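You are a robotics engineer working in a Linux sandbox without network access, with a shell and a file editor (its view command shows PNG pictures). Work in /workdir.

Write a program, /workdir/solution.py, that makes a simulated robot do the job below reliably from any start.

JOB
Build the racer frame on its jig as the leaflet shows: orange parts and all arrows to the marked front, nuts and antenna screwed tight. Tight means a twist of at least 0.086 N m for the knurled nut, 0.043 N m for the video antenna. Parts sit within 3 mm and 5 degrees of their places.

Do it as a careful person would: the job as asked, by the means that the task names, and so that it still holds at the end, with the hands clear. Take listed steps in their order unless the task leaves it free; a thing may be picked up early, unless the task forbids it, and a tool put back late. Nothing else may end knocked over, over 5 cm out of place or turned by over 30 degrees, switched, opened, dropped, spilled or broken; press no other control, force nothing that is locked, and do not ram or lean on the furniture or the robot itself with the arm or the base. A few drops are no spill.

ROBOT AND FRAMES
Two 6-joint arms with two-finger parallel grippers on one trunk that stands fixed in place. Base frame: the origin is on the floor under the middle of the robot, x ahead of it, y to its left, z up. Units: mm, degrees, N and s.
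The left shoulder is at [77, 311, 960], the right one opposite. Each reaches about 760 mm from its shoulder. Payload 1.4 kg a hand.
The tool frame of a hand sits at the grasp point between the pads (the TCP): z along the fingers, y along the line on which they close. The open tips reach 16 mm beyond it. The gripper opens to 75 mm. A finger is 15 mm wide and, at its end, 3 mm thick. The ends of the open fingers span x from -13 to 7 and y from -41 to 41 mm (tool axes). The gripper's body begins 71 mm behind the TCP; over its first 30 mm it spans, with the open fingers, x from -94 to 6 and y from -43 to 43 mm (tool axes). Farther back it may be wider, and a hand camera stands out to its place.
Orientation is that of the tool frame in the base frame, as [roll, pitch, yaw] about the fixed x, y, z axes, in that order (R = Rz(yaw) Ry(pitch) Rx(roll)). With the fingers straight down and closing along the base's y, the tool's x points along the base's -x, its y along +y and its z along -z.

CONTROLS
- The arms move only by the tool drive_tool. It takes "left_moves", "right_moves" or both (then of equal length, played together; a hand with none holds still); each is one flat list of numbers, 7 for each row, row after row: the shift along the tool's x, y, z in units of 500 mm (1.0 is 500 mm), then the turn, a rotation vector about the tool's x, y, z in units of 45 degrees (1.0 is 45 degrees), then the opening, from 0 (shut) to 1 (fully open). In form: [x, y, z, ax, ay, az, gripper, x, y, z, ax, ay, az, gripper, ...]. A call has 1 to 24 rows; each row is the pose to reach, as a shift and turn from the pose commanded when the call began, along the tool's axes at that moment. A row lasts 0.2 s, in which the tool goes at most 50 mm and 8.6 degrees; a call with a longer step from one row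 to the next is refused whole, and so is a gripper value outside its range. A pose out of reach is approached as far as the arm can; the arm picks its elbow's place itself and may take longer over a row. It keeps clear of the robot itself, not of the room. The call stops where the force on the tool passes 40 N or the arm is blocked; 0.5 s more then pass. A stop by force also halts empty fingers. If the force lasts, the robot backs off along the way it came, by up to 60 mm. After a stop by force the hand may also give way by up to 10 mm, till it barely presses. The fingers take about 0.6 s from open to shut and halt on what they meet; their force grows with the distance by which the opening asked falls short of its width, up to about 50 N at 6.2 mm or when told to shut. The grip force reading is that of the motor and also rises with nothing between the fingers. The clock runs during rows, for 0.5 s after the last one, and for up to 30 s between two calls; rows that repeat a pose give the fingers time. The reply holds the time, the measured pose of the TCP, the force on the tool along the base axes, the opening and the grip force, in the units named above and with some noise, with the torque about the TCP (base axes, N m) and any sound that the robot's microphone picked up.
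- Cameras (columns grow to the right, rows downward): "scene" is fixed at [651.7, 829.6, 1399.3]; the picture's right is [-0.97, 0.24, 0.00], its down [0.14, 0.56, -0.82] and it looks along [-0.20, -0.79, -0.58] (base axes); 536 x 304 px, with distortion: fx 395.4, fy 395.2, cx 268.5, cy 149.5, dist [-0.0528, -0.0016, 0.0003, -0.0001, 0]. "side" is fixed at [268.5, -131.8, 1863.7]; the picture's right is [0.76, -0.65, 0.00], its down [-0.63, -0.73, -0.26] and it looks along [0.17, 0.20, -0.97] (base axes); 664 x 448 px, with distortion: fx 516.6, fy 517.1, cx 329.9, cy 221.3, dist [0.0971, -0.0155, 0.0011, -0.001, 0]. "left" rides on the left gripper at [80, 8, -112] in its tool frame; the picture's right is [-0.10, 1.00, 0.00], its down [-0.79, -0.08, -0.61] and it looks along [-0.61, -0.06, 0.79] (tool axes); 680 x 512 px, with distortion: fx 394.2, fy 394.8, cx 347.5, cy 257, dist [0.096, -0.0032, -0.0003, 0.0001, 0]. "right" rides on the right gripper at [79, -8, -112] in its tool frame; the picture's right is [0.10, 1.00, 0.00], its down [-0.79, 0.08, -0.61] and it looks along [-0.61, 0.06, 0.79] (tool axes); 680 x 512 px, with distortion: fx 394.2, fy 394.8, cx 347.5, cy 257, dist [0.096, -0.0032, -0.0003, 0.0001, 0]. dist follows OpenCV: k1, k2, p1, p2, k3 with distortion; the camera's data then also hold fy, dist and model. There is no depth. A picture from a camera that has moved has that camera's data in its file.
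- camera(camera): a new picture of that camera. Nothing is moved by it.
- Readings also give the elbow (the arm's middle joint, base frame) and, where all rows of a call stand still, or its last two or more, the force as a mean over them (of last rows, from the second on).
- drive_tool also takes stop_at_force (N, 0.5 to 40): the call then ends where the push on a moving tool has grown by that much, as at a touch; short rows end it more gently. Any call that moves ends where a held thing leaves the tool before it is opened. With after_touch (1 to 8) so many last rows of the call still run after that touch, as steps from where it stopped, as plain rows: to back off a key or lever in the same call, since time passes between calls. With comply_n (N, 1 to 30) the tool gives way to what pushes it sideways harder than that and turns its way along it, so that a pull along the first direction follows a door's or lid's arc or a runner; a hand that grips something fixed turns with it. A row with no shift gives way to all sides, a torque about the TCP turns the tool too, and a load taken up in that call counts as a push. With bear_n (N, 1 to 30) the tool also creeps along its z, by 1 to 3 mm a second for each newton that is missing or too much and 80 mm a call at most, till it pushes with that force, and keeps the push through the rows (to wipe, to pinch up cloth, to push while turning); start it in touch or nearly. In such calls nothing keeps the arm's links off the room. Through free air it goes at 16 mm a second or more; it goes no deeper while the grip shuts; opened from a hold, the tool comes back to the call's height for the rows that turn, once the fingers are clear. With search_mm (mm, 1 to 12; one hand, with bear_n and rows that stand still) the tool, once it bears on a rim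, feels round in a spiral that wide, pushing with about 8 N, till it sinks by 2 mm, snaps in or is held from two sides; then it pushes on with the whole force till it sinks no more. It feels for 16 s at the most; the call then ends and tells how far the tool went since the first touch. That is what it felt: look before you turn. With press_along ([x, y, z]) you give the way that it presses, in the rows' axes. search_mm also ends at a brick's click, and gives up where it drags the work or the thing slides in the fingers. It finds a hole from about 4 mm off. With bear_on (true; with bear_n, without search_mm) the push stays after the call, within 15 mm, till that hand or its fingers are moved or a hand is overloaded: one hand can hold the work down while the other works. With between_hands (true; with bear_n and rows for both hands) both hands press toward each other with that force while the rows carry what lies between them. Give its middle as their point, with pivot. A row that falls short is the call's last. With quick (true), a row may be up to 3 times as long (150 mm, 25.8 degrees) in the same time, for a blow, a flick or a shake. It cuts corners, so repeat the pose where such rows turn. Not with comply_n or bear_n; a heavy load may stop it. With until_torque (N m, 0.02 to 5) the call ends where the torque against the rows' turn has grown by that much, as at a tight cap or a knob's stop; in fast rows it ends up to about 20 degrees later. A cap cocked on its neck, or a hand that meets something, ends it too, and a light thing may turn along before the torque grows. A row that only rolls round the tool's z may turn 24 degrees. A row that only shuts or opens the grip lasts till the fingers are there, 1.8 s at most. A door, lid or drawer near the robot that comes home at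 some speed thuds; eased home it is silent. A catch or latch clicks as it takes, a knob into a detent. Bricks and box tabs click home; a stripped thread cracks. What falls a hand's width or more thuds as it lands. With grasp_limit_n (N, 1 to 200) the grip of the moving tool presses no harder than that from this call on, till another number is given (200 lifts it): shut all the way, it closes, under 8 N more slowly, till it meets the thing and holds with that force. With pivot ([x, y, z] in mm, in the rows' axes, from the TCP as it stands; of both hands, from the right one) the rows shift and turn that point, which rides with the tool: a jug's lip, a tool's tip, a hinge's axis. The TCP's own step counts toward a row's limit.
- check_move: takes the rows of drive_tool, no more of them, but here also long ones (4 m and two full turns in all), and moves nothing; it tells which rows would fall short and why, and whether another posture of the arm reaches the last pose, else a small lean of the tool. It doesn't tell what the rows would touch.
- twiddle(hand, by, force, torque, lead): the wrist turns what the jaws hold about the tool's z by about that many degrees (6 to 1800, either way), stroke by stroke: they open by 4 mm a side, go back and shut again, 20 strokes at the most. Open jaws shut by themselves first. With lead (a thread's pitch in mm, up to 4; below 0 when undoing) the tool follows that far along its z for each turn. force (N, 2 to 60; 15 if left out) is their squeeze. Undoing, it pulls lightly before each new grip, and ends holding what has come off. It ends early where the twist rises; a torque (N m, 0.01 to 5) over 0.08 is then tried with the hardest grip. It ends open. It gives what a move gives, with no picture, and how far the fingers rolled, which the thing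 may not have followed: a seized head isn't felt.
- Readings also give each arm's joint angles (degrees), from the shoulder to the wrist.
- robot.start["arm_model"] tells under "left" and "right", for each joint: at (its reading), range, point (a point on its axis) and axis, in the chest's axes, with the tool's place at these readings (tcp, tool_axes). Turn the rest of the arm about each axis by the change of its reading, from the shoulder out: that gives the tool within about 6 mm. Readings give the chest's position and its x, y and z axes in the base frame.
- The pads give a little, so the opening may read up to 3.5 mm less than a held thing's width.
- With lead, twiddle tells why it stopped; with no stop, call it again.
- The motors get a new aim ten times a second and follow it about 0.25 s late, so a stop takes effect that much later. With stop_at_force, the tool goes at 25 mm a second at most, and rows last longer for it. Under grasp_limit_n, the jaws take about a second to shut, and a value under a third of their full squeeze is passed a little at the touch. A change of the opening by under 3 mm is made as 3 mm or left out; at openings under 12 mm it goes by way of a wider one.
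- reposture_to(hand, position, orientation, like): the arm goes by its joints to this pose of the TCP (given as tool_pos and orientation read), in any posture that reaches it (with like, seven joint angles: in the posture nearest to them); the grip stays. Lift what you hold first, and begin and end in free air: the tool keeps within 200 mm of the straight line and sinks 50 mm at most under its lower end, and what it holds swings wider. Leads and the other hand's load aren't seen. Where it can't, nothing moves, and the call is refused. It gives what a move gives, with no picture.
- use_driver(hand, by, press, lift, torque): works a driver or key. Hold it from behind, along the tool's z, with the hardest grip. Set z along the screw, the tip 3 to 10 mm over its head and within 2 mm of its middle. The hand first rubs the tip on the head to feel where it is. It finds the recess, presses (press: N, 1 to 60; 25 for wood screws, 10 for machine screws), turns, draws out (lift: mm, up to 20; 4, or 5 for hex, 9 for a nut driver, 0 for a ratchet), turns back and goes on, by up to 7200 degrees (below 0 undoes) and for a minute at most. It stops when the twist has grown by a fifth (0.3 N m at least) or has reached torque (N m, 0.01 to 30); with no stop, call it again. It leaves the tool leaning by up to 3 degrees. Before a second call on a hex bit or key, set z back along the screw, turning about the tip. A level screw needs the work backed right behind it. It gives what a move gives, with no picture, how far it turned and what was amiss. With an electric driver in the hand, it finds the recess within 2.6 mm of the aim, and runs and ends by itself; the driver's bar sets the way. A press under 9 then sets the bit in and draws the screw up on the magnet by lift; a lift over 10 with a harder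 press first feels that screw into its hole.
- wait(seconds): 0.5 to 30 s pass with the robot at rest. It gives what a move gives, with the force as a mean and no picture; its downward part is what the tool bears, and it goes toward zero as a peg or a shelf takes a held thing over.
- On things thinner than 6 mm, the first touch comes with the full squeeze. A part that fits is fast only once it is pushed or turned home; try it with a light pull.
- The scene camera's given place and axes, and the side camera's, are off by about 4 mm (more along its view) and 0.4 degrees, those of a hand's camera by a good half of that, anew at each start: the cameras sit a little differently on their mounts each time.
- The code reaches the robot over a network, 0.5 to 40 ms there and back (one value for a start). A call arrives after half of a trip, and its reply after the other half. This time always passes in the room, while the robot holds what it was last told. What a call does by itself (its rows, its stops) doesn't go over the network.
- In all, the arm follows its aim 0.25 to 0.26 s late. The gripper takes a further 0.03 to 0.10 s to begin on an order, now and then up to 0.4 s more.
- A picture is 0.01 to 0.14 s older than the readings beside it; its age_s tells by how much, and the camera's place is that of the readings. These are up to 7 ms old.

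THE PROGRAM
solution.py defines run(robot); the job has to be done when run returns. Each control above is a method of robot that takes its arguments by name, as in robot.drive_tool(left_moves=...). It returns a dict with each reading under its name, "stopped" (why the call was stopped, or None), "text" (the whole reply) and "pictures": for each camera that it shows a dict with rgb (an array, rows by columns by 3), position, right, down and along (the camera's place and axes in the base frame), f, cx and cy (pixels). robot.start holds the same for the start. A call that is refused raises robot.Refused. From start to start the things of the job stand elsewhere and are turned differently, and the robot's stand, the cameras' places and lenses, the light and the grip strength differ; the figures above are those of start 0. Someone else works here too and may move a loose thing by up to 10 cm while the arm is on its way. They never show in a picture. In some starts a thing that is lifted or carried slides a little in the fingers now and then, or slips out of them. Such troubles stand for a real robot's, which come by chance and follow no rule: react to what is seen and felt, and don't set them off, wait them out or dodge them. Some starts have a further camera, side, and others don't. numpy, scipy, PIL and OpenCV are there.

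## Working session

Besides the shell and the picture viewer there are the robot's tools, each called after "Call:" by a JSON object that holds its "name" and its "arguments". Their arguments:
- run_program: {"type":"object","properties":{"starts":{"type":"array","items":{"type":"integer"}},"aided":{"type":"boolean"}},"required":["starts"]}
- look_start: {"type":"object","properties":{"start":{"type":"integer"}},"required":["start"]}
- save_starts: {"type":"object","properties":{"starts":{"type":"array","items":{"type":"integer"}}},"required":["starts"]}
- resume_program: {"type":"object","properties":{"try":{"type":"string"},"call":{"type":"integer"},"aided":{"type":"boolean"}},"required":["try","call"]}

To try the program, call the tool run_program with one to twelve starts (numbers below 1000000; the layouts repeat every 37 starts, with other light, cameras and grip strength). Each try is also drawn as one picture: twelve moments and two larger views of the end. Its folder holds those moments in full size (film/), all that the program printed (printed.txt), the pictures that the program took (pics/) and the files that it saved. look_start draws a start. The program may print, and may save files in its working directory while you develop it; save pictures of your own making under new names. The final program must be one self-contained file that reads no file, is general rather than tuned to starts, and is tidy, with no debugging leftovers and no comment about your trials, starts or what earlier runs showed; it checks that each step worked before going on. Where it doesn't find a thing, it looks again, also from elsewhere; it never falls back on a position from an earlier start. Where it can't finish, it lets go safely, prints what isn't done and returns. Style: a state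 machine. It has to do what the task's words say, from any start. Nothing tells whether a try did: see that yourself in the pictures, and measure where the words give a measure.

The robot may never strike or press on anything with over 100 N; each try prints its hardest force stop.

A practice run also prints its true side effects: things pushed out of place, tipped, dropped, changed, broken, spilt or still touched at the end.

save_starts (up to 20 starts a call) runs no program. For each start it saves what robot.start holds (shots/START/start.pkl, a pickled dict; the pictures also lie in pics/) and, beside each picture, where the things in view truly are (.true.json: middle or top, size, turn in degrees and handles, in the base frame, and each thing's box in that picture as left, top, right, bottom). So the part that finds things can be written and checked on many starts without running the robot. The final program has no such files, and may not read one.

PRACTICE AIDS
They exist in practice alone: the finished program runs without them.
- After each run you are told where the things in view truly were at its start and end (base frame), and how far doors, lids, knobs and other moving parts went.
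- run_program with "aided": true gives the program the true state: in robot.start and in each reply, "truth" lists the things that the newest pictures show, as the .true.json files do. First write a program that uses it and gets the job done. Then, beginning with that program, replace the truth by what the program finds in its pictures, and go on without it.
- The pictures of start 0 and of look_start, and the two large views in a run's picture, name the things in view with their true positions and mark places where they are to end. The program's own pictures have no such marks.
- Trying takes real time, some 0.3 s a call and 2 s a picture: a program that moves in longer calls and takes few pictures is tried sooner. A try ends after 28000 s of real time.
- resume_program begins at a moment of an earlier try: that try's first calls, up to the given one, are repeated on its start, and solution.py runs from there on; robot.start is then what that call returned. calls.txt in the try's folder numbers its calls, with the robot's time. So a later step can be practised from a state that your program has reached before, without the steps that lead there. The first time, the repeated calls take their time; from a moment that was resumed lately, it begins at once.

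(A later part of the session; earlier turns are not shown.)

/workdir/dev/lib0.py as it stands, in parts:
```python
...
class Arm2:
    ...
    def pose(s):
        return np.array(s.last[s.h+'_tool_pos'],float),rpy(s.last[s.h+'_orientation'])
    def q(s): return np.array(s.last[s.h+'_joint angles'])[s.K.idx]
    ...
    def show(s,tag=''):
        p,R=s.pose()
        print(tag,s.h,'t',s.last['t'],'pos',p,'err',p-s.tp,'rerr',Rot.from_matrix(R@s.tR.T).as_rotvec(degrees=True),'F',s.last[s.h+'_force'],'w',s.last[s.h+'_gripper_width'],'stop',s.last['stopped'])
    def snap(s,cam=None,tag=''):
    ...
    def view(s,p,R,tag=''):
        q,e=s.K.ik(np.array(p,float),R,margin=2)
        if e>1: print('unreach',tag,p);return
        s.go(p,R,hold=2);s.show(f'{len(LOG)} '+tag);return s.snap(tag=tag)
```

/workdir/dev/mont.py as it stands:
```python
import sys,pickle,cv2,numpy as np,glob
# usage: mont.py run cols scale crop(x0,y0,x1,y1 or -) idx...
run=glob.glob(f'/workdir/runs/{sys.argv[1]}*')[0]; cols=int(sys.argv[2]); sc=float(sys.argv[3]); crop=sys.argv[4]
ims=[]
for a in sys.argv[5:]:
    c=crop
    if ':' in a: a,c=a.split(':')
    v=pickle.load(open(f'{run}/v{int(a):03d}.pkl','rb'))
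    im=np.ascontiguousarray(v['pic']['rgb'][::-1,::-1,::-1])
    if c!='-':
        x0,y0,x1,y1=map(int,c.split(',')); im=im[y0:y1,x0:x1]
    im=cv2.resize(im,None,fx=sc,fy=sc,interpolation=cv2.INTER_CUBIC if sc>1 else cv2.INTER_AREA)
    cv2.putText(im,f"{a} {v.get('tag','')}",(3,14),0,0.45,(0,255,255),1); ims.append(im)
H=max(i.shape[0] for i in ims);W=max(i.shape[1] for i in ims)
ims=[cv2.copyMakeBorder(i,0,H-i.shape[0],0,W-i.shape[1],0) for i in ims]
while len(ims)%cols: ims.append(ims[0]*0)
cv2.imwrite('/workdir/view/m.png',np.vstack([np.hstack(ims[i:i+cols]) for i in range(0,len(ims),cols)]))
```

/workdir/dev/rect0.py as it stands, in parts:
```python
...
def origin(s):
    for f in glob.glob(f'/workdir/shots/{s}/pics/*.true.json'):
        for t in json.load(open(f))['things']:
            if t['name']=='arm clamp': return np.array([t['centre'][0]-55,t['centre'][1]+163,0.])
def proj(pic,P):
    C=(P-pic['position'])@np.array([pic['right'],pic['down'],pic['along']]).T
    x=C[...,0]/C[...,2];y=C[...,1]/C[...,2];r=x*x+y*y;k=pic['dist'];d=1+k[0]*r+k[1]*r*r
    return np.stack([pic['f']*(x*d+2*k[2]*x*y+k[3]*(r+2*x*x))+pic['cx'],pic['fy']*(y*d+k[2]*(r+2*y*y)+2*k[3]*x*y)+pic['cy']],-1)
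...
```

View /workdir/view/m.png

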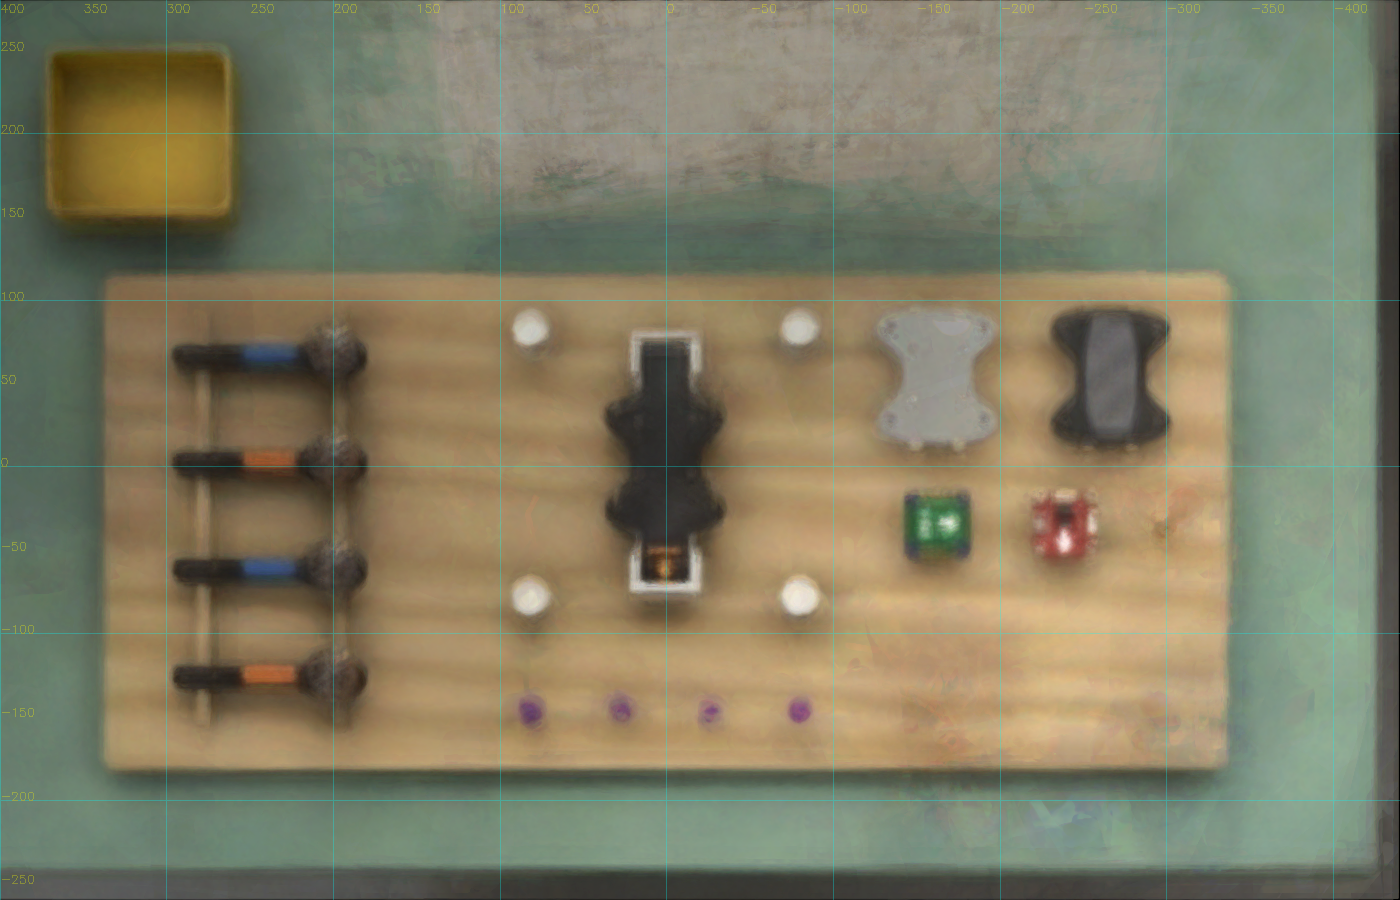

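```bash
mkdir -p /workdir/src; cd /workdir; cat > src/10_geom.py <<'E'
"""Builds the racer frame on its jig.

Every picture of a hand camera is matched against edge models of the board and the parts.
That gives the true pose of the hand, of the part it holds and of the pins it goes onto.
The world frame is the board's: origin on its top under the middle of the frame, x to the
frame's tail, z up. Poses are 4x4 matrices, twists are (shift in mm, turn in radians).
"""
import itertools
import math

import cv2
import numpy as np
from scipy.spatial import ConvexHull

cv2.setNumThreads(1)
RNG = np.random.default_rng(0)
DEG = math.pi / 180
UP = np.array([0.0, 0.0, 1.0])


# ---------------------------------------------------------------- poses

def unit(v):
    v = np.asarray(v, float)
    return v / np.maximum(np.linalg.norm(v, axis=-1, keepdims=True), 1e-12)


def norm(v):
    return float(np.linalg.norm(v))


def wrap(degrees):
    return (degrees + 180) % 360 - 180


def rotation(vector):
    return cv2.Rodrigues(np.asarray(vector, float))[0]


def rotvec(R):
    axis = np.array([R[2, 1] - R[1, 2], R[0, 2] - R[2, 0], R[1, 0] - R[0, 1]]) / 2
    sine, cosine = norm(axis), (np.trace(R) - 1) / 2
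    if cosine < -0.99:
        return cv2.Rodrigues(np.ascontiguousarray(R))[0].ravel()
    return axis * (math.atan2(sine, cosine) / sine if sine > 1e-9 else 1.0)


def pose(p=(0, 0, 0), R=None):
    T = np.eye(4)
    T[:3, 3] = p
    if R is not None:
        T[:3, :3] = R
    return T


def shift(x=0.0, y=0.0, z=0.0):
    return pose((x, y, z))


def turn(x=0.0, y=0.0, z=0.0):
    """Turns about the fixed x, y and z axes in that order, in degrees."""
    return pose(R=rotation([0, 0, z * DEG]) @ rotation([0, y * DEG, 0]) @ rotation([x * DEG, 0, 0]))


def inv(T):
    return pose(-T[:3, :3].T @ T[:3, 3], T[:3, :3].T)


def apply(T, points):
    return np.asarray(points) @ T[:3, :3].T + T[:3, 3]


def twist(T):
    return np.concatenate([T[:3, 3], rotvec(T[:3, :3])])


def untwist(v):
    return pose(v[:3], rotation(v[3:]))


def blend(A, B, share):
    return A @ untwist(share * twist(inv(A) @ B))


def skew(v):
    return np.array([[0, -v[2], v[1]], [v[2], 0, -v[0]], [-v[1], v[0], 0]])


def adjoint(T):
    """Carries a twist from T's own frame to the frame that T is given in."""
    A = np.zeros((6, 6))
    A[:3, :3] = A[3:, 3:] = T[:3, :3]
    A[:3, 3:] = skew(T[:3, 3]) @ T[:3, :3]
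    return A


def carry(cov, T):
    A = adjoint(T)
    return A @ cov @ A.T


def spread(mm, degrees):
    """Covariance of a twist from its standard deviations."""
    return np.diag(np.concatenate([np.ones(3) * mm, np.ones(3) * degrees * DEG]) ** 2)


def heading(T):
    return math.degrees(math.atan2(T[1, 0], T[0, 0]))


def lean(T):
    return math.degrees(math.acos(np.clip(T[2, 2], -1, 1)))


def angle_between(A, B):
    return math.degrees(norm(rotvec(A[:3, :3].T @ B[:3, :3])))


# ---------------------------------------------------------------- edge models

def circle(r, n=24, at=(0, 0), phase=0.0):
    a = (np.arange(n) + phase) * 2 * math.pi / n
    return np.stack([at[0] + r * np.cos(a), at[1] + r * np.sin(a)], 1)


def rounded(corners, n=4):
    """Outline through corners (x, y, radius), each rounded off with its radius."""
    corners = np.asarray(corners, float)
    points = []
    for before, here, after in zip(np.roll(corners, 1, 0), corners, np.roll(corners, -1, 0)):
        a, b = unit(before[:2] - here[:2]), unit(after[:2] - here[:2])
        if here[2] == 0:
            points.append(here[:2])
            continue
        half = math.acos(np.clip(a @ b, -1, 1)) / 2
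        centre = here[:2] + unit(a + b) * here[2] / math.sin(half)
        ends = [here[:2] + d * here[2] / math.tan(half) - centre for d in (a, b)]
        first = math.atan2(ends[0][1], ends[0][0])
        sweep = wrap(math.degrees(math.atan2(ends[1][1], ends[1][0]) - first)) * DEG
        for t in first + sweep * np.linspace(0, 1, n + 1):
            points.append(centre + here[2] * np.array([math.cos(t), math.sin(t)]))
    return np.array(points)


def oblong(x0, x1, y0, y1, r=0.0):
    return rounded([(x1, y0, r), (x1, y1, r), (x0, y1, r), (x0, y0, r)], 3)


def mirrored(corners):
    """Completes the corners of the y > 0 half, listed from +x to -x."""
    return list(corners) + [(x, -y, r) for x, y, r in corners[::-1]]


def level(outline, z):
    return np.column_stack([outline, np.full(len(outline), float(z))])


def inset(outline, by):
    a, b = unit(outline - np.roll(outline, 1, 0)), unit(np.roll(outline, -1, 0) - outline)
    inward = unit(a + b) @ np.array([[0, 1], [-1, 0]])
    return outline + inward * by / np.sqrt((1 + (a * b).sum(1, keepdims=True)) / 2)


def pieces(length, step):
    return np.maximum(1, np.round(length / step)).astype(int)


class Solid:
    """A convex lump that hides what lies behind it and that the hands must keep out of."""

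    def __init__(self, points):
        hull = ConvexHull(points)
        self.points = points[hull.vertices]
        self.planes = np.unique(np.round(hull.equations, 3), axis=0)
        self.centre = (points.min(0) + points.max(0)) / 2
        self.radius = np.linalg.norm(points - self.centre, axis=1).max()


class Shape:
    """Sampled edges, coloured surface spots and convex solids of one rigid thing.

    An edge row holds its point, its direction, the normals of its two faces and whether
    it shows only in outline. A spot row holds its point, its normal and its colour.
    """

    def __init__(self, step=1.5):
        self.step = step
        self.edges = np.zeros((0, 13))
        self.spots = np.zeros((0, 7))
        self.solids = []

    def _sample(self, a, b, n1, n2, smooth, step):
        count = pieces(np.linalg.norm(b - a, axis=1), step or self.step)
        i = np.repeat(np.arange(len(a)), count)
        t = np.concatenate([(np.arange(c) + 0.5) / c for c in count])[:, None]
        rows = np.column_stack([a[i] + (b - a)[i] * t, unit(b - a)[i], n1[i], n2[i], smooth[i]])
        self.edges = np.vstack([self.edges, rows])

    def loft(self, rings, colour=None, T=np.eye(4), step=None, convex=True):
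        """A body through rings of equally many points, counter-clockwise from the last."""
        rings = apply(T, np.array(rings))
        ahead = np.roll(rings, -1, 1)
        sides = unit(np.cross(ahead[:-1] - rings[1:], ahead[1:] - rings[:-1]))
        caps = unit(np.cross(rings, ahead).sum(1))
        faces = np.concatenate([-caps[0] + 0 * sides[:1], sides, caps[-1] + 0 * sides[:1]])
        groups = ((rings, ahead, faces[:-1], faces[1:]),
                  (rings[:-1], rings[1:], np.roll(sides, 1, 1), sides))
        for group in groups:
            a, b, n1, n2 = (g.reshape(-1, 3) for g in group)
            self._sample(a, b, n1, n2, (n1 * n2).sum(1) > 0.6, step)
        if convex:
            self.lump(rings[:, ::max(1, rings.shape[1] // 12)].reshape(-1, 3))
        if colour is not None:
            self._cover(rings, ahead, sides, caps, colour, convex)

    def _cover(self, rings, ahead, sides, caps, colour, convex):
        a, b, c, d = (g.reshape(-1, 3) for g in (rings[:-1], ahead[:-1], rings[1:], ahead[1:]))
        normals = sides.reshape(-1, 3)
        if convex:
            for ring, after, cap in ((rings[0], ahead[0], -caps[0]), (rings[-1], ahead[-1], caps[-1])):
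                middle = ring * 0 + ring.mean(0)
                a, b, c, d = (np.vstack(p) for p in ((a, ring), (b, after), (c, middle), (d, middle)))
                normals = np.vstack([normals, ring * 0 + cap])
        area = np.linalg.norm(np.cross(d - a, c - b), axis=1) / 2
        count = int(np.clip(area.sum() / 14, 6, 200))
        i = np.searchsorted(np.cumsum(area), (np.arange(count) + 0.5) / count * area.sum())
        u, v = (0.15 + 0.7 * (np.arange(count)[:, None] * k % 1) for k in (0.7549, 0.5698))
        points = (a[i] * (1 - u) + b[i] * u) * (1 - v) + (c[i] * (1 - u) + d[i] * u) * v
        self.paint(points, colour, normals[i])

    def prism(self, outline, z0, z1, colour=None, bevel=0.0, **more):
        rings = [level(outline, z0), level(outline, z1)]
        if bevel:
            small = (outline - outline.mean(0)) * (1 - 2 * bevel / np.ptp(outline, axis=0)) + outline.mean(0)
            rings = [level(small, z0), level(outline, z0 + bevel), level(outline, z1 - bevel), level(small, z1)]
        self.loft(rings, colour, **more)

    def lathe(self, profile, colour=None, at=(0, 0), n=24, **more):
        self.loft([level(circle(r, n, at), z) for r, z in profile], colour, **more)

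    def line(self, outline, z, T=np.eye(4), step=None):
        """A closed line on a face that looks along z: a print, a hole's rim."""
        a = apply(T, level(outline, z))
        normal = a * 0 + T[:3, 2]
        self._sample(a, np.roll(a, -1, 0), normal, normal, np.zeros(len(a)), step)

    def lump(self, points):
        self.solids.append(Solid(np.asarray(points, float)))

    def slab(self, outline, z0, z1):
        self.lump(np.vstack([level(outline, z0), level(outline, z1)]))

    def paint(self, points, colour, normal=UP):
        rows = np.column_stack([points, points * 0 + normal, np.full(len(points), colour)])
        self.spots = np.vstack([self.spots, rows])

    def fill(self, outline, z, colour, step=4.0):
        """Colours the inside of an outline on a level face."""
        lo, hi = outline.min(0), outline.max(0)
        grid = itertools.product(*(np.arange(a + step / 3, b, step) for a, b in zip(lo, hi)))
        contour = outline.astype(np.float32)
        inside = [p for p in grid if cv2.pointPolygonTest(contour, p, True) > step / 5]
        self.paint(level(np.array(inside), z), colour)


def move_edges(edges, T):
    R = T[:3, :3].T
    return np.column_stack([apply(T, edges[:, :3]), edges[:, 3:6] @ R, edges[:, 6:9] @ R,
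                            edges[:, 9:12] @ R, edges[:, 12]])


def hidden(points, bodies, margin=-0.3):
    """Which points (camera frame) lie behind a solid of the bodies [(shape, pose), ...]."""
    out = np.zeros(len(points), bool)
    distance = np.linalg.norm(points, axis=1)
    rays = points / distance[:, None]
    for shape, T in bodies:
        local, eye = apply(inv(T), points), inv(T)[:3, 3]
        centres = apply(T, [s.centre for s in shape.solids])
        along = rays @ centres.T
        radii = np.array([s.radius for s in shape.solids]) + max(margin, 0)
        near = ((centres ** 2).sum(1) - along ** 2 < radii ** 2) & (along - radii < distance[:, None])
        for k in np.flatnonzero(near.any(0)):
            i = np.flatnonzero(near[:, k] & ~out)
            planes = shape.solids[k].planes
            here = local[i] @ planes[:, :3].T + planes[:, 3] - margin
            there = planes[:, :3] @ eye + planes[:, 3] - margin
            t = here / (here - there + 1e-9)
            enter = np.where(here > 0, np.where(there > 0, 2, t), 0).max(1)
            leave = np.where((there > 0) & (here <= 0), t, 1).min(1)
            out[i] = enter < leave
    return out
E
cat > src/30_vision.py <<'E'


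# ---------------------------------------------------------------- pictures

def thin(rows, most):
    return rows if len(rows) <= most else rows[np.linspace(0, len(rows) - 1, most).astype(int)]


class Fit:
    """A pose in the camera's frame, its covariance (own frame) and how well edges agree."""

    def __init__(self, T, cov, share=0.0, count=0):
        self.T, self.cov, self.share, self.count = T, cov, share, count


class View:
    """One picture with its lens, and the means to find edge models in it."""

    BINS = 8

    def __init__(self, picture):
        self.rgb = np.ascontiguousarray(picture["rgb"])
        self.height, self.width = self.rgb.shape[:2]
        self.focal = np.array([picture["f"], picture.get("fy", picture["f"])])
        self.centre = np.array([picture["cx"], picture["cy"]])
        self.dist = np.asarray(picture.get("dist", np.zeros(5)), float)
        axes = np.column_stack([picture["right"], picture["down"], picture["along"]])
        u, _, vt = np.linalg.svd(axes)
        self.given = pose(picture["position"], u @ vt)
        self.smooth = cv2.GaussianBlur(self.rgb.astype(np.float32), (0, 0), 0.7)
        self.fingers = []
        self._maps = {}
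        self._colours = None
        steps = np.linalg.norm(self.smooth[2::3, 2::3] - self.smooth[:-2:3, :-2:3], axis=2)
        self.grain = max(1.0, float(np.percentile(steps, 35)))

    def project(self, points):
        depth = np.maximum(points[..., 2], 1.0)
        x, y = np.clip(points[..., 0] / depth, -2, 2), np.clip(points[..., 1] / depth, -2, 2)
        k1, k2, p1, p2 = self.dist[:4]
        r = x * x + y * y
        gain = 1 + r * (k1 + k2 * r)
        u = x * gain + 2 * p1 * x * y + p2 * (r + 2 * x * x)
        v = y * gain + 2 * p2 * x * y + p1 * (r + 2 * y * y)
        return np.stack([u, v], -1) * self.focal + self.centre

    def rays(self, pixels):
        K = np.array([[self.focal[0], 0, self.centre[0]], [0, self.focal[1], self.centre[1]], [0, 0, 1]])
        flat = cv2.undistortPoints(np.asarray(pixels, float).reshape(-1, 1, 2), K, self.dist)[:, 0]
        return np.column_stack([flat, np.ones(len(flat))])

    def within(self, points, border=4):
        uv = self.project(points)
        return ((points[..., 2] > 30) & (uv[..., 0] > border) & (uv[..., 0] < self.width - border)
                & (uv[..., 1] > border) & (uv[..., 1] < self.height - border))

    def uncovered(self, points, bodies):
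        keep = self.within(points)
        keep[keep] = ~hidden(points[keep], self.fingers, 1.2)
        keep[keep] = ~hidden(points[keep], bodies)
        return keep

    def visible(self, edges, T, bodies):
        """The edge rows of a thing at T that this picture should show."""
        seen = move_edges(edges, T)
        front1, front2 = ((seen[:, :3] * seen[:, k:k + 3]).sum(1) < 0 for k in (6, 9))
        keep = np.where(seen[:, 12] > 0, front1 != front2, front1 | front2)
        keep &= np.abs((unit(seen[:, :3]) * seen[:, 3:6]).sum(1)) < 0.985
        keep[keep] = self.uncovered(seen[keep, :3], bodies)
        return edges[keep]

    def outline(self, edges, T):
        """Pixels of the edge rows, and their unit normals in the picture."""
        points = apply(T, edges[:, :3])
        uv = self.project(points)
        along = unit(self.project(points + 0.1 * edges[:, 3:6] @ T[:3, :3].T) - uv)
        return uv, along[:, ::-1] * [1, -1]

    def contrast(self, step, brightness):
        return step / (self.grain + 0.03 * brightness + 1.0)

    def edge_map(self, blur):
        """For each direction, how near each pixel is to an edge of that direction."""
        if 0 not in self._maps:
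            gx, gy = (cv2.Sobel(self.smooth, cv2.CV_32F, *d, scale=0.25) for d in ((1, 0), (0, 1)))
            ones = np.ones((1, 3), np.float32)
            xx, yy, xy = (cv2.transform(g, ones) for g in (gx * gx, gy * gy, gx * gy))
            size, angle = cv2.cartToPolar(xx - yy, 2 * xy)
            strength = self.contrast(np.sqrt(size), cv2.transform(self.smooth, ones / 3))
            strength = np.clip((strength - 1.2) / 3.5, 0, 1)
            maps = [strength * np.clip(np.cos(angle - np.float32(2 * math.pi * k / self.BINS)), 0, 1) ** 2
                    for k in range(self.BINS)]
            self._maps[0] = (255 * np.array(maps)).astype(np.uint8)
        if blur not in self._maps:
            disc = cv2.getStructuringElement(cv2.MORPH_ELLIPSE, (2 * blur - 1,) * 2)
            self._maps[blur] = np.array([cv2.blur(cv2.dilate(m, disc), (2 * blur + 1,) * 2)
                                         for m in self._maps[0]])
        return self._maps[blur]

    def lookup(self, maps, layer, uv):
        u = np.clip(uv[..., 0] + 0.5, 0, self.width - 1).astype(np.int32)
        v = np.clip(uv[..., 1] + 0.5, 0, self.height - 1).astype(np.int32)
        return maps[layer, v, u] / np.float32(255)

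    def scores(self, edges, spots, T, twists, blur):
        """Agreement with the picture of the poses T * twists."""
        w = twists[:, 3:]
        angle = np.linalg.norm(w, axis=1)[:, None, None] + 1e-9
        K = np.cross(np.eye(3), w[:, None, :]) / angle
        R = (T[:3, :3] @ (np.eye(3) + np.sin(angle) * K + (1 - np.cos(angle)) * K @ K)).astype(np.float32)
        t = apply(T, twists[:, :3]).astype(np.float32)[:, None]

        def pixels(rows):
            return self.project(rows[:, :3].astype(np.float32) @ R.transpose(0, 2, 1) + t)

        normal = self.outline(edges, T)[1]
        layer = np.round(np.arctan2(normal[:, 1], normal[:, 0]) / math.pi * self.BINS).astype(int) % self.BINS
        score = self.lookup(self.edge_map(blur), layer, pixels(edges)).mean(1)
        if len(spots):
            score = score + self.lookup(self.colours(), spots[:, 6].astype(int), pixels(spots)).mean(1)
        return score

    def search(self, edges, spots, T, cov, count=600, keep=3):
        """The best few poses within a covariance, from rounds of ever finer random tries."""
        edges, spots = thin(edges, 160), thin(spots, 60)
        root = np.linalg.cholesky(cov)
        J = self.jacobian(edges, T, None).reshape(-1, 6)
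        reach = math.sqrt(np.mean((J @ root) ** 2) * 6)
        precision = J.T @ J / len(J)
        white = RNG.standard_normal((count, 6))
        white[0] = 0
        blurs = [b for b in (8, 4, 2, 1) if b <= max(1, reach / 1.5)]
        for blur in blurs + [1]:
            value = np.concatenate([self.scores(edges, spots, T, w @ root.T, blur)
                                    for w in np.array_split(white, 1 + len(white) // 600)])
            order = np.argsort(-value + 0.002 * (white ** 2).sum(1))
            best = self.distinct(white[order], root.T @ precision @ root, blur, 12)
            local = np.linalg.cholesky(np.linalg.inv(4 * np.eye(6) + 3 * root.T @ precision @ root / blur ** 2))
            white = np.vstack([best, np.repeat(best, 30, 0) + RNG.standard_normal((30 * len(best), 6)) @ local.T])
        return [T @ untwist(root @ w) for w in self.distinct(best, root.T @ precision @ root, 2, keep)]

    @staticmethod
    def distinct(ranked, metric, pixels, most):
        chosen = []
        while len(ranked) and len(chosen) < most:
            chosen.append(ranked[0])
            d = ranked - ranked[0]
            ranked = ranked[((d @ metric) * d).sum(1) > (0.7 * pixels) ** 2]
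        return np.array(chosen)

    def jacobian(self, edges, T, normal):
        """Pixel motion of the edge rows for a twist of T: along normals, or both ways."""
        if normal is None:
            return np.stack([self.jacobian(edges, T, np.tile(n, (len(edges), 1))) for n in np.eye(2)], 1)
        p = apply(T, edges[:, :3])
        depth = np.maximum(p[:, 2:], 1.0)
        g = np.column_stack([normal, -(normal * p[:, :2] / depth).sum(1)]) * self.focal[0] / depth @ T[:3, :3]
        return np.column_stack([g, np.cross(edges[:, :3], g)])

    def crossings(self, uv, normal, reach):
        """Where edges cross each normal within reach: offsets, and their strength (0 to 1)."""
        offsets = np.arange(-reach - 2, reach + 3)
        profile = 0
        for side in (-1.2, 0, 1.2):
            at = (uv + side * normal[:, ::-1] * [1, -1])[:, None] + offsets[:, None] * normal[:, None]
            profile = profile + cv2.remap(self.smooth, at.astype(np.float32), None, cv2.INTER_LINEAR,
                                          borderMode=cv2.BORDER_REPLICATE) / 3
        step = np.linalg.norm(profile[:, 2:] - profile[:, :-2], axis=2)
        a, b, c = step[:, :-2], step[:, 1:-1], step[:, 2:]
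        strength = np.clip((self.contrast(b, profile[:, 2:-2].mean(2)) - 1.0) / 3.5, 0, 1)
        strength *= (b >= a) & (b > c)
        return offsets[2:-2] + np.clip((c - a) / (2 * (2 * b - a - c) + 1e-6), -0.5, 0.5), strength

    def matches(self, edges, T, scale):
        """For each edge row: its normal, the way to the likeliest edge, and a weight."""
        uv, normal = self.outline(edges, T)
        offset, strength = self.crossings(uv, normal, int(2 * scale) + 2)
        weight = strength / (1 + (offset / scale) ** 2) ** 2
        i = np.arange(len(uv)), weight.argmax(1)
        return normal, offset[i], weight[i]

    def refine(self, edges, T, prior, cov, scales=(2.5, 1.6, 1.0, 0.8)):
        """Moves T onto the picture's edges, against a prior pose with its covariance."""
        edges = thin(edges, 900)
        stiffness = np.linalg.inv(cov)
        for scale in scales:
            normal, offset, weight = self.matches(edges, T, scale)
            J = self.jacobian(edges, T, normal)
            strength = weight * (1 + (offset / scale) ** 2) ** 2
            trust = 1 / (0.5 ** 2 * max(2.0, len(edges) / 80))
            away, step = twist(inv(prior) @ T), np.zeros(6)
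            for _ in range(4):
                weight = trust * strength / (1 + ((offset - J @ step) / scale) ** 2) ** 2
                H = J.T @ (J * weight[:, None]) + stiffness
                step = np.linalg.solve(H, J.T @ (weight * offset) - stiffness @ away)
            T = T @ untwist(step)
        share = float(np.mean(np.sqrt(strength) * (np.abs(offset - J @ step) < 1.1)))
        return Fit(T, np.linalg.inv(H), share, len(edges))

    def colours(self):
        if self._colours is None:
            self._colours = colour_maps(self.smooth)
        return self._colours
E
cat > dev/build.py <<'E'
import glob,sys
src=''.join(open(f).read() for f in sorted(glob.glob('/workdir/src/*.py')))
open('/workdir/dev/sol.py','w').write(src)
if len(sys.argv)>1:
    extra=''.join('\n\n'+open(f'/workdir/dev/{n}.py').read() for n in sys.argv[1:] if n!='final')
    open('/workdir/solution.py','w').write(src+extra)
E
python3 dev/mont.py 007_start16 2 1.1 0,150,680,512 0 1 2 5 6 9
```

```text
(no output)
```

View /workdir/view/m.png

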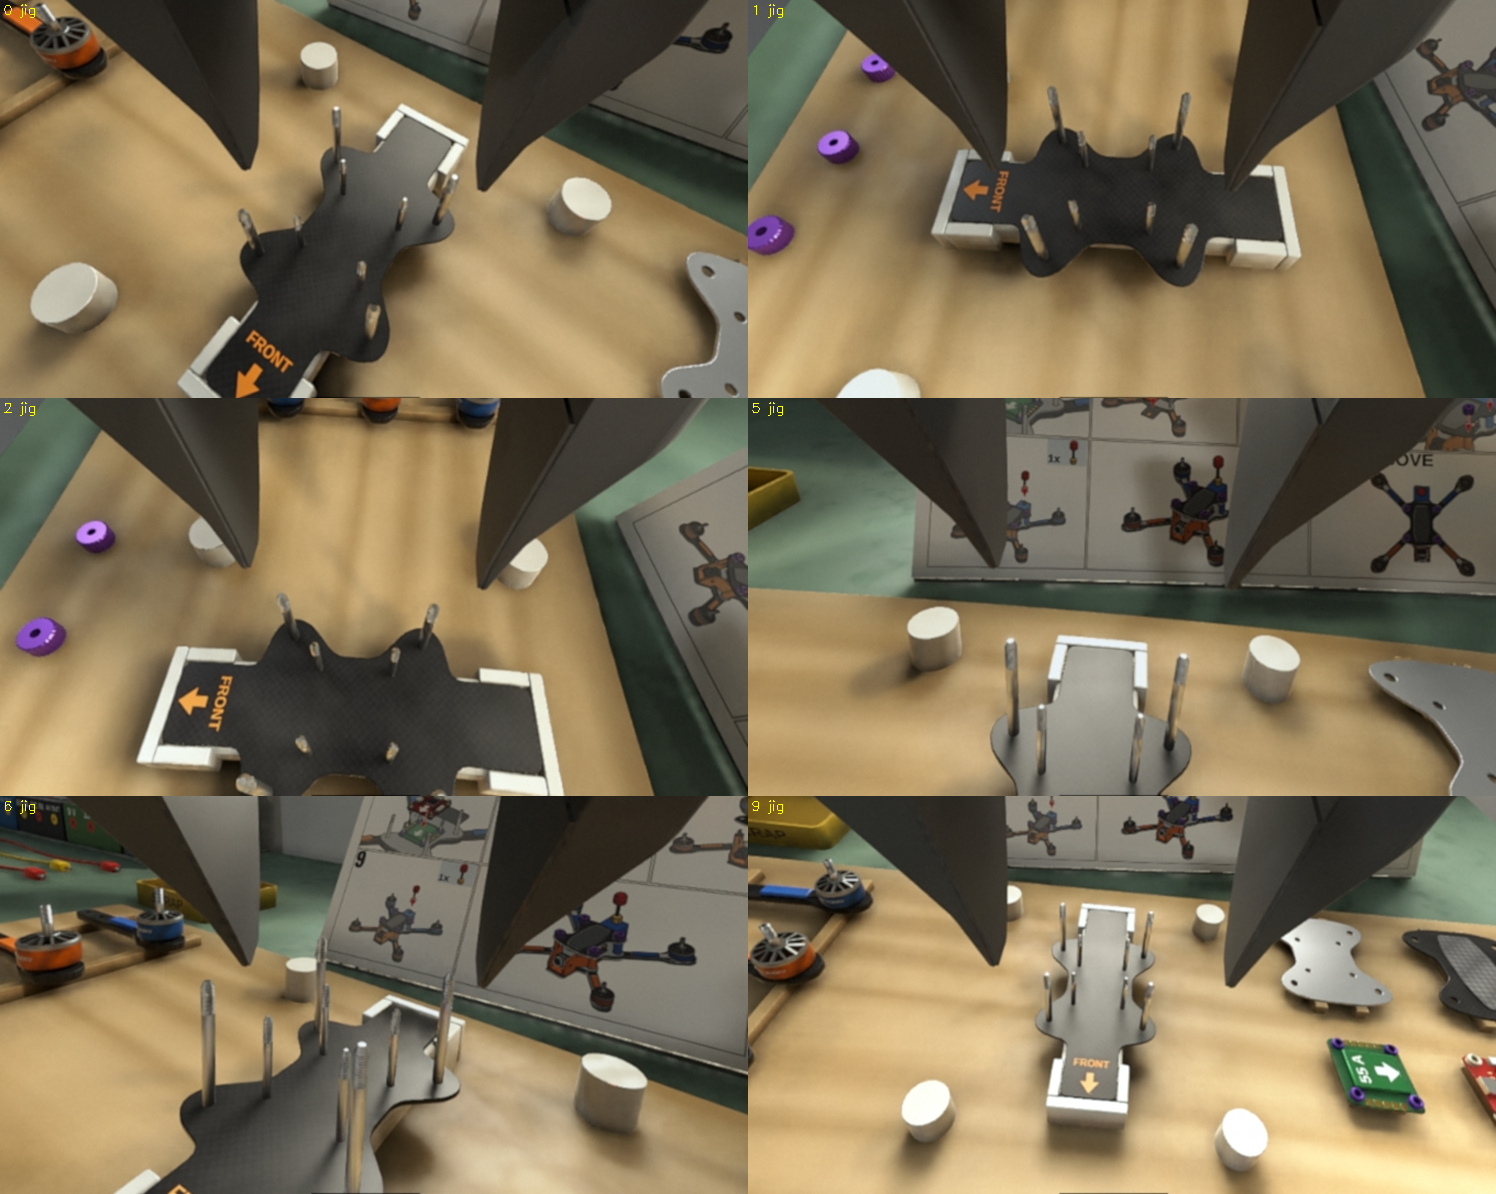

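```bash
cd /workdir; cat > src/20_models.py <<'E'


# ---------------------------------------------------------------- the things

ORANGE, BLUE, PURPLE, GREEN, RED, GOLD, GREY, WHITE, DARK, WOOD = range(10)
CORNERS = ((1, 1), (-1, 1), (-1, -1), (1, -1))
INNER, OUTER = 15.25, 28.0


def board_shape():
    s = Shape(2.0)
    s.prism(oblong(-180, 120, -340, 340, 8.0), -11, 0, step=9)
    for x, y in CORNERS:
        s.prism(circle(10.0, 24, np.array([x, y]) * 80.6), 0, 20.0, WHITE)
    for end in (turn(), turn(z=180)):
        s.prism(oblong(72.5, 77.5, -20.5, 20.5), 0, 20.1, WHITE, T=end, step=3)
        for side in (1, -1):
            s.prism(oblong(50.0, 72.5, -2.5, 2.5) + [0, side * 18.0], 0, 20.1, T=end, step=3)
    s.slab(oblong(-72, 72, -14, 14), 0, 18)
    for y in (198.0, 277.0):
        s.prism(oblong(-155.0, 95.0, -4, 4) + [0, y], 0, 8, step=8)
    return s


def base_shape():
    s = Shape(1.5)
    half = [(72, 15.0, 2.0), (41.0, 15.1, 5.0), (34.0, 45.0, 9.0), (11.0, 20.0, 10.0)]
    outline = rounded(mirrored(half + [(-x, y, r) for x, y, r in half[::-1]]))
    s.prism(outline, 18, 20, convex=False)
    s.fill(outline, 20, GREY, 8)
    s.slab(oblong(-72, 72, -15, 15), 18, 20)
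    for x in (1, -1):
        s.slab(np.vstack([circle(9, 8, (x * OUTER, y)) for y in (OUTER, -OUTER)]), 18, 20)
    for x, y in CORNERS:
        s.lathe([(2.0, 20), (2.0, 60.0), (1.0, 62)], at=(x * OUTER, y * OUTER), n=12, step=2)
        s.lathe([(1.5, 20), (1.5, 46.0), (0.7, 48.0)], at=(x * INNER, y * INNER), n=12, step=2)
    return s


def finger_shape():
    """The finger on the tool's +y side, with its pad at y = 0."""
    s = Shape(1.5)
    rings = [level(oblong(x0, x1, 0, y), z) for z, x0, x1, y in (
        (-71, -60, 6.0, 27.0), (-30, -33.0, 6.1, 11.0), (-8, -18.0, 6.2, 6.0), (16.0, -1.0, 6.3, 2.5))]
    s.loft(rings, convex=False)
    for pair in zip(rings, rings[1:]):
        s.lump(np.vstack(pair))
    s.slab(oblong(-94, 8, -45, 28), -86, -71)
    return s
E
cat > src/25_colour.py <<'E'


def colour_maps(rgb):
    return np.zeros((10,)+rgb.shape[:2],np.uint8)
E
cat > dev/tools.py <<'E'
import pickle,glob,json,sys,time,os
sys.path.insert(0,'/workdir/dev')
from sol import *
np.set_printoptions(precision=2,suppress=True,linewidth=200)
from rect0 import origin
def tool_of(read,h): return pose(read[h+'_tool_pos'])@turn(*read[h+'_orientation'])
def load(run,i):
    v=pickle.load(open(glob.glob(f'/workdir/runs/{run}*/v{i:03d}.pkl')[0],'rb'))
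    v['start']=int(glob.glob(f'/workdir/runs/{run}*')[0].split('start')[1])%37
    v['W']=pose(origin(v['start'])+[0,0,741]); v['tool']=tool_of(v['read'],v['cam']); v['w']=v['read'][v['cam']+'_gripper_width']
    return v
def draw(view,items,sc=1,crop=None,flip=True):
    im=cv2.resize(view.rgb[...,::-1],None,fx=sc,fy=sc,interpolation=cv2.INTER_CUBIC)
    for edges,T,col in items:
        for u,w in (view.project(apply(T,edges[:,:3]))+.5)*sc-.5:
            if 0<=u<im.shape[1]-1 and 0<=w<im.shape[0]-1:
                if sc>=3: cv2.circle(im,(int(u*8),int(w*8)),8,col,-1,cv2.LINE_AA,3)
                else: im[int(w+.5),int(u+.5)]=col
    if crop is not None:
        x0,y0,x1,y1=(int(max(0,c*sc)) for c in crop); im=im[y0:y1,x0:x1]
    return np.ascontiguousarray(im[::-1,::-1] if flip else im)
def montage(ims,cols,name='m'):
    H=max(i.shape[0] for i in ims);W=max(i.shape[1] for i in ims)
    ims=[cv2.copyMakeBorder(i,0,H-i.shape[0],0,W-i.shape[1],0) for i in ims]
    while len(ims)%cols: ims.append(ims[0]*0)
    cv2.imwrite(f'/workdir/view/{name}.png',np.vstack([np.hstack(ims[i:i+cols]) for i in range(0,len(ims),cols)]))
def ortho(view,T,xr,yr,res=8,grid=5):
    """plane z=0 of T; picture x right = plane x, up = plane y"""
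    xs=np.arange(xr[0],xr[1],1/res);ys=np.arange(yr[1],yr[0],-1/res);X,Y=np.meshgrid(xs,ys)
    uv=view.project(apply(T,np.stack([X,Y,X*0],-1))).astype(np.float32)
    im=cv2.remap(view.rgb[...,::-1].copy(),uv,None,cv2.INTER_CUBIC)
    im=(255*(im/255.)**0.75).astype(np.uint8)
    for x in range(int(np.ceil(xr[0]/grid))*grid,int(xr[1]),grid):
        for y in range(int(np.ceil(yr[0]/grid))*grid,int(yr[1]),grid):
            p=(int(round((x-xr[0])*res)),int(round((yr[1]-y)*res)))
            cv2.circle(im,p,2 if x%(2*grid)==0 and y%(2*grid)==0 else 1,(255,255,0) if x and y else (255,0,255),-1)
        if x%(2*grid)==0: cv2.putText(im,str(x),(int((x-xr[0])*res)-6,10),0,.35,(0,255,255))
    for y in range(int(np.ceil(yr[0]/grid))*grid,int(yr[1]),grid):
        if y%(2*grid)==0: cv2.putText(im,str(y),(0,int((yr[1]-y)*res)+3),0,.35,(0,255,255))
    return im
def fingers_at(F,Tt,w): return [(F,Tt@shift(y=w/2)),(F,Tt@turn(z=0)@np.diag([1,-1,1,1.])@shift(y=w/2))]
E
python3 dev/build.py; cat > dev/t1.py <<'E'
from tools import *
B,P,F=board_shape(),base_shape(),finger_shape()
print(len(B.edges),len(P.edges),len(F.edges))
ims=[];out={}
for run,idx in (('007_start16',range(19)),('007_start34',range(19)),('007_start27',range(19)),('007_start24',range(19))):
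  for i in idx:
    v=load(run,i);V=View(v['pic']);t=time.time()
    Tt=inv(V.given)@v['tool'];V.fingers=fingers_at(F,Tt,v['w'])
    T=inv(V.given)@v['W'];E=np.vstack([B.edges,P.edges])
    cov=carry(spread(8,3),inv(v['W'])@v['tool']@shift(z=-100))
    e=V.visible(E,T,[(B,T),(P,T)])
    best=None
    for T1 in V.search(e,B.spots[:0],T,cov,6000,4):
        e1=V.visible(E,T1,[(B,T1),(P,T1)]);f=V.refine(e1,T1,T,cov,(4,3,2,1.5,1))
        if best is None or f.share>best[0].share: best=f,e1
    f,e1=best
    d=twist(inv(inv(f.T)@Tt)@inv(v['W'])@v['tool']);d[3:]/=DEG
    print(run,i,v['cam'],round(f.share,2),d,round(time.time()-t,2))
    out[run,i]=f.T
    if run=='007_start16' and i in(0,1,5,9): ims.append(draw(V,[(e1,f.T,(255,255,0))]+[(V.visible(F.edges,Tf,[])if 0 else F.edges,Tf,(0,0,255)) for _,Tf in V.fingers]))
montage(ims,2);pickle.dump(out,open('/workdir/dev/poses.pkl','wb'))
E
python3 dev/t1.py | awk 'NR<21 || NR%4==0'
```

```text
2336 2600 505
007_start16 0 right 0.6 [ 2.    4.4  -2.77 -2.13 -1.3  -1.52] 0.32
007_start16 1 right 0.62 [-4.43  1.58 -2.22  0.08 -2.29 -1.71] 0.25
007_start16 2 right 0.59 [-4.99  0.59 -2.08 -0.15 -2.2  -1.55] 0.31
007_start16 3 right 0.69 [ 6.04  4.52 -4.24 -2.37  0.57 -1.1 ] 0.31
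007_start16 4 right 0.71 [ 3.19  6.7  -4.31 -2.34 -0.38 -0.96] 0.26
007_start16 5 right 0.68 [ 1.65  4.51 -3.54 -2.28 -0.37 -0.81] 0.27
007_start16 6 right 0.62 [-2.58  5.7  -2.34 -1.71 -1.67 -0.96] 0.3
007_start16 7 right 0.6 [-4.46  0.14 -0.5  -0.   -2.76 -1.94] 0.25
007_start16 8 right 0.68 [ 6.93  4.56 -5.79 -1.79  1.07 -0.57] 0.24
007_start16 9 right 0.69 [ 3.67  5.01 -4.11 -2.68 -0.06 -1.21] 0.24
007_start16 10 right 0.72 [ 0.44  3.85 -3.13 -2.3  -1.02 -1.06] 0.25
007_start16 11 left 0.71 [ 5.62 -2.71 -4.54  2.86  3.02  0.53] 0.28
007_start16 12 left 0.72 [ 2.97 -4.43 -4.56  3.47  1.65  0.27] 0.3
007_start16 13 left 0.66 [ 1.07 -2.34 -3.13  3.3   1.51  0.03] 0.21
007_start16 14 left 0.67 [-2.47 -5.41 -4.18  3.58 -0.57  0.45] 0.27
007_start16 15 left 0.64 [-4.63 -2.15 -3.05  1.69 -3.5   1.13] 0.31
007_start16 16 left 0.69 [ 5.57 -0.82 -3.53  1.63  3.62  0.04] 0.3
007_start16 17 left 0.73 [ 3.35 -3.61 -4.44  3.51  2.05  0.25] 0.28
007_start16 18 left 0.75 [ 0.52 -4.   -3.52  3.86  0.52  0.28] 0.22
007_start34 3 right 0.61 [-5.02  2.91 -1.76 -0.9  -1.21  0.45] 0.46
007_start34 7 right 0.65 [-4.78  2.28 -1.81 -1.63 -0.09  0.82] 0.34
007_start34 11 right 0.72 [-3.96  1.27 -2.82 -1.95  0.51  0.83] 0.19
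007_start34 15 left 0.68 [-1.73  1.82  1.19 -0.71  2.11  0.19] 0.34
007_start27 0 right 0.71 [ 3.39  3.2  -6.25 -1.32  1.92  0.52] 0.31
007_start27 4 right 0.62 [-0.63  1.38 -4.98 -0.88 -1.36  0.52] 0.25
007_start27 8 left 0.66 [ -1.13 -11.13  -7.13  -0.92  -3.3    0.41] 0.32
007_start27 12 left 0.69 [  2.22 -11.25 -12.43   1.14  -3.46  -0.79] 0.3
007_start27 16 left 0.68 [  5.91  -8.01 -16.26   2.69  -2.26  -1.63] 0.3
007_start24 1 right 0.65 [ -1.82  22.75 -15.29  -3.47  -5.04   2.56] 0.29
007_start24 5 right 0.66 [  7.52  17.58 -20.92  -5.21  -2.21   4.24] 0.29
007_start24 9 left 0.62 [-11.02  -1.46  -7.08  -1.35  -3.72   3.5 ] 0.27
007_start24 13 left 0.62 [-1.13 -5.42 -9.67  3.2  -1.29  2.37] 0.19
007_start24 17 left 0.67 [ 2.18 -6.4  -8.5   3.41 -0.86  2.76] 0.21
```

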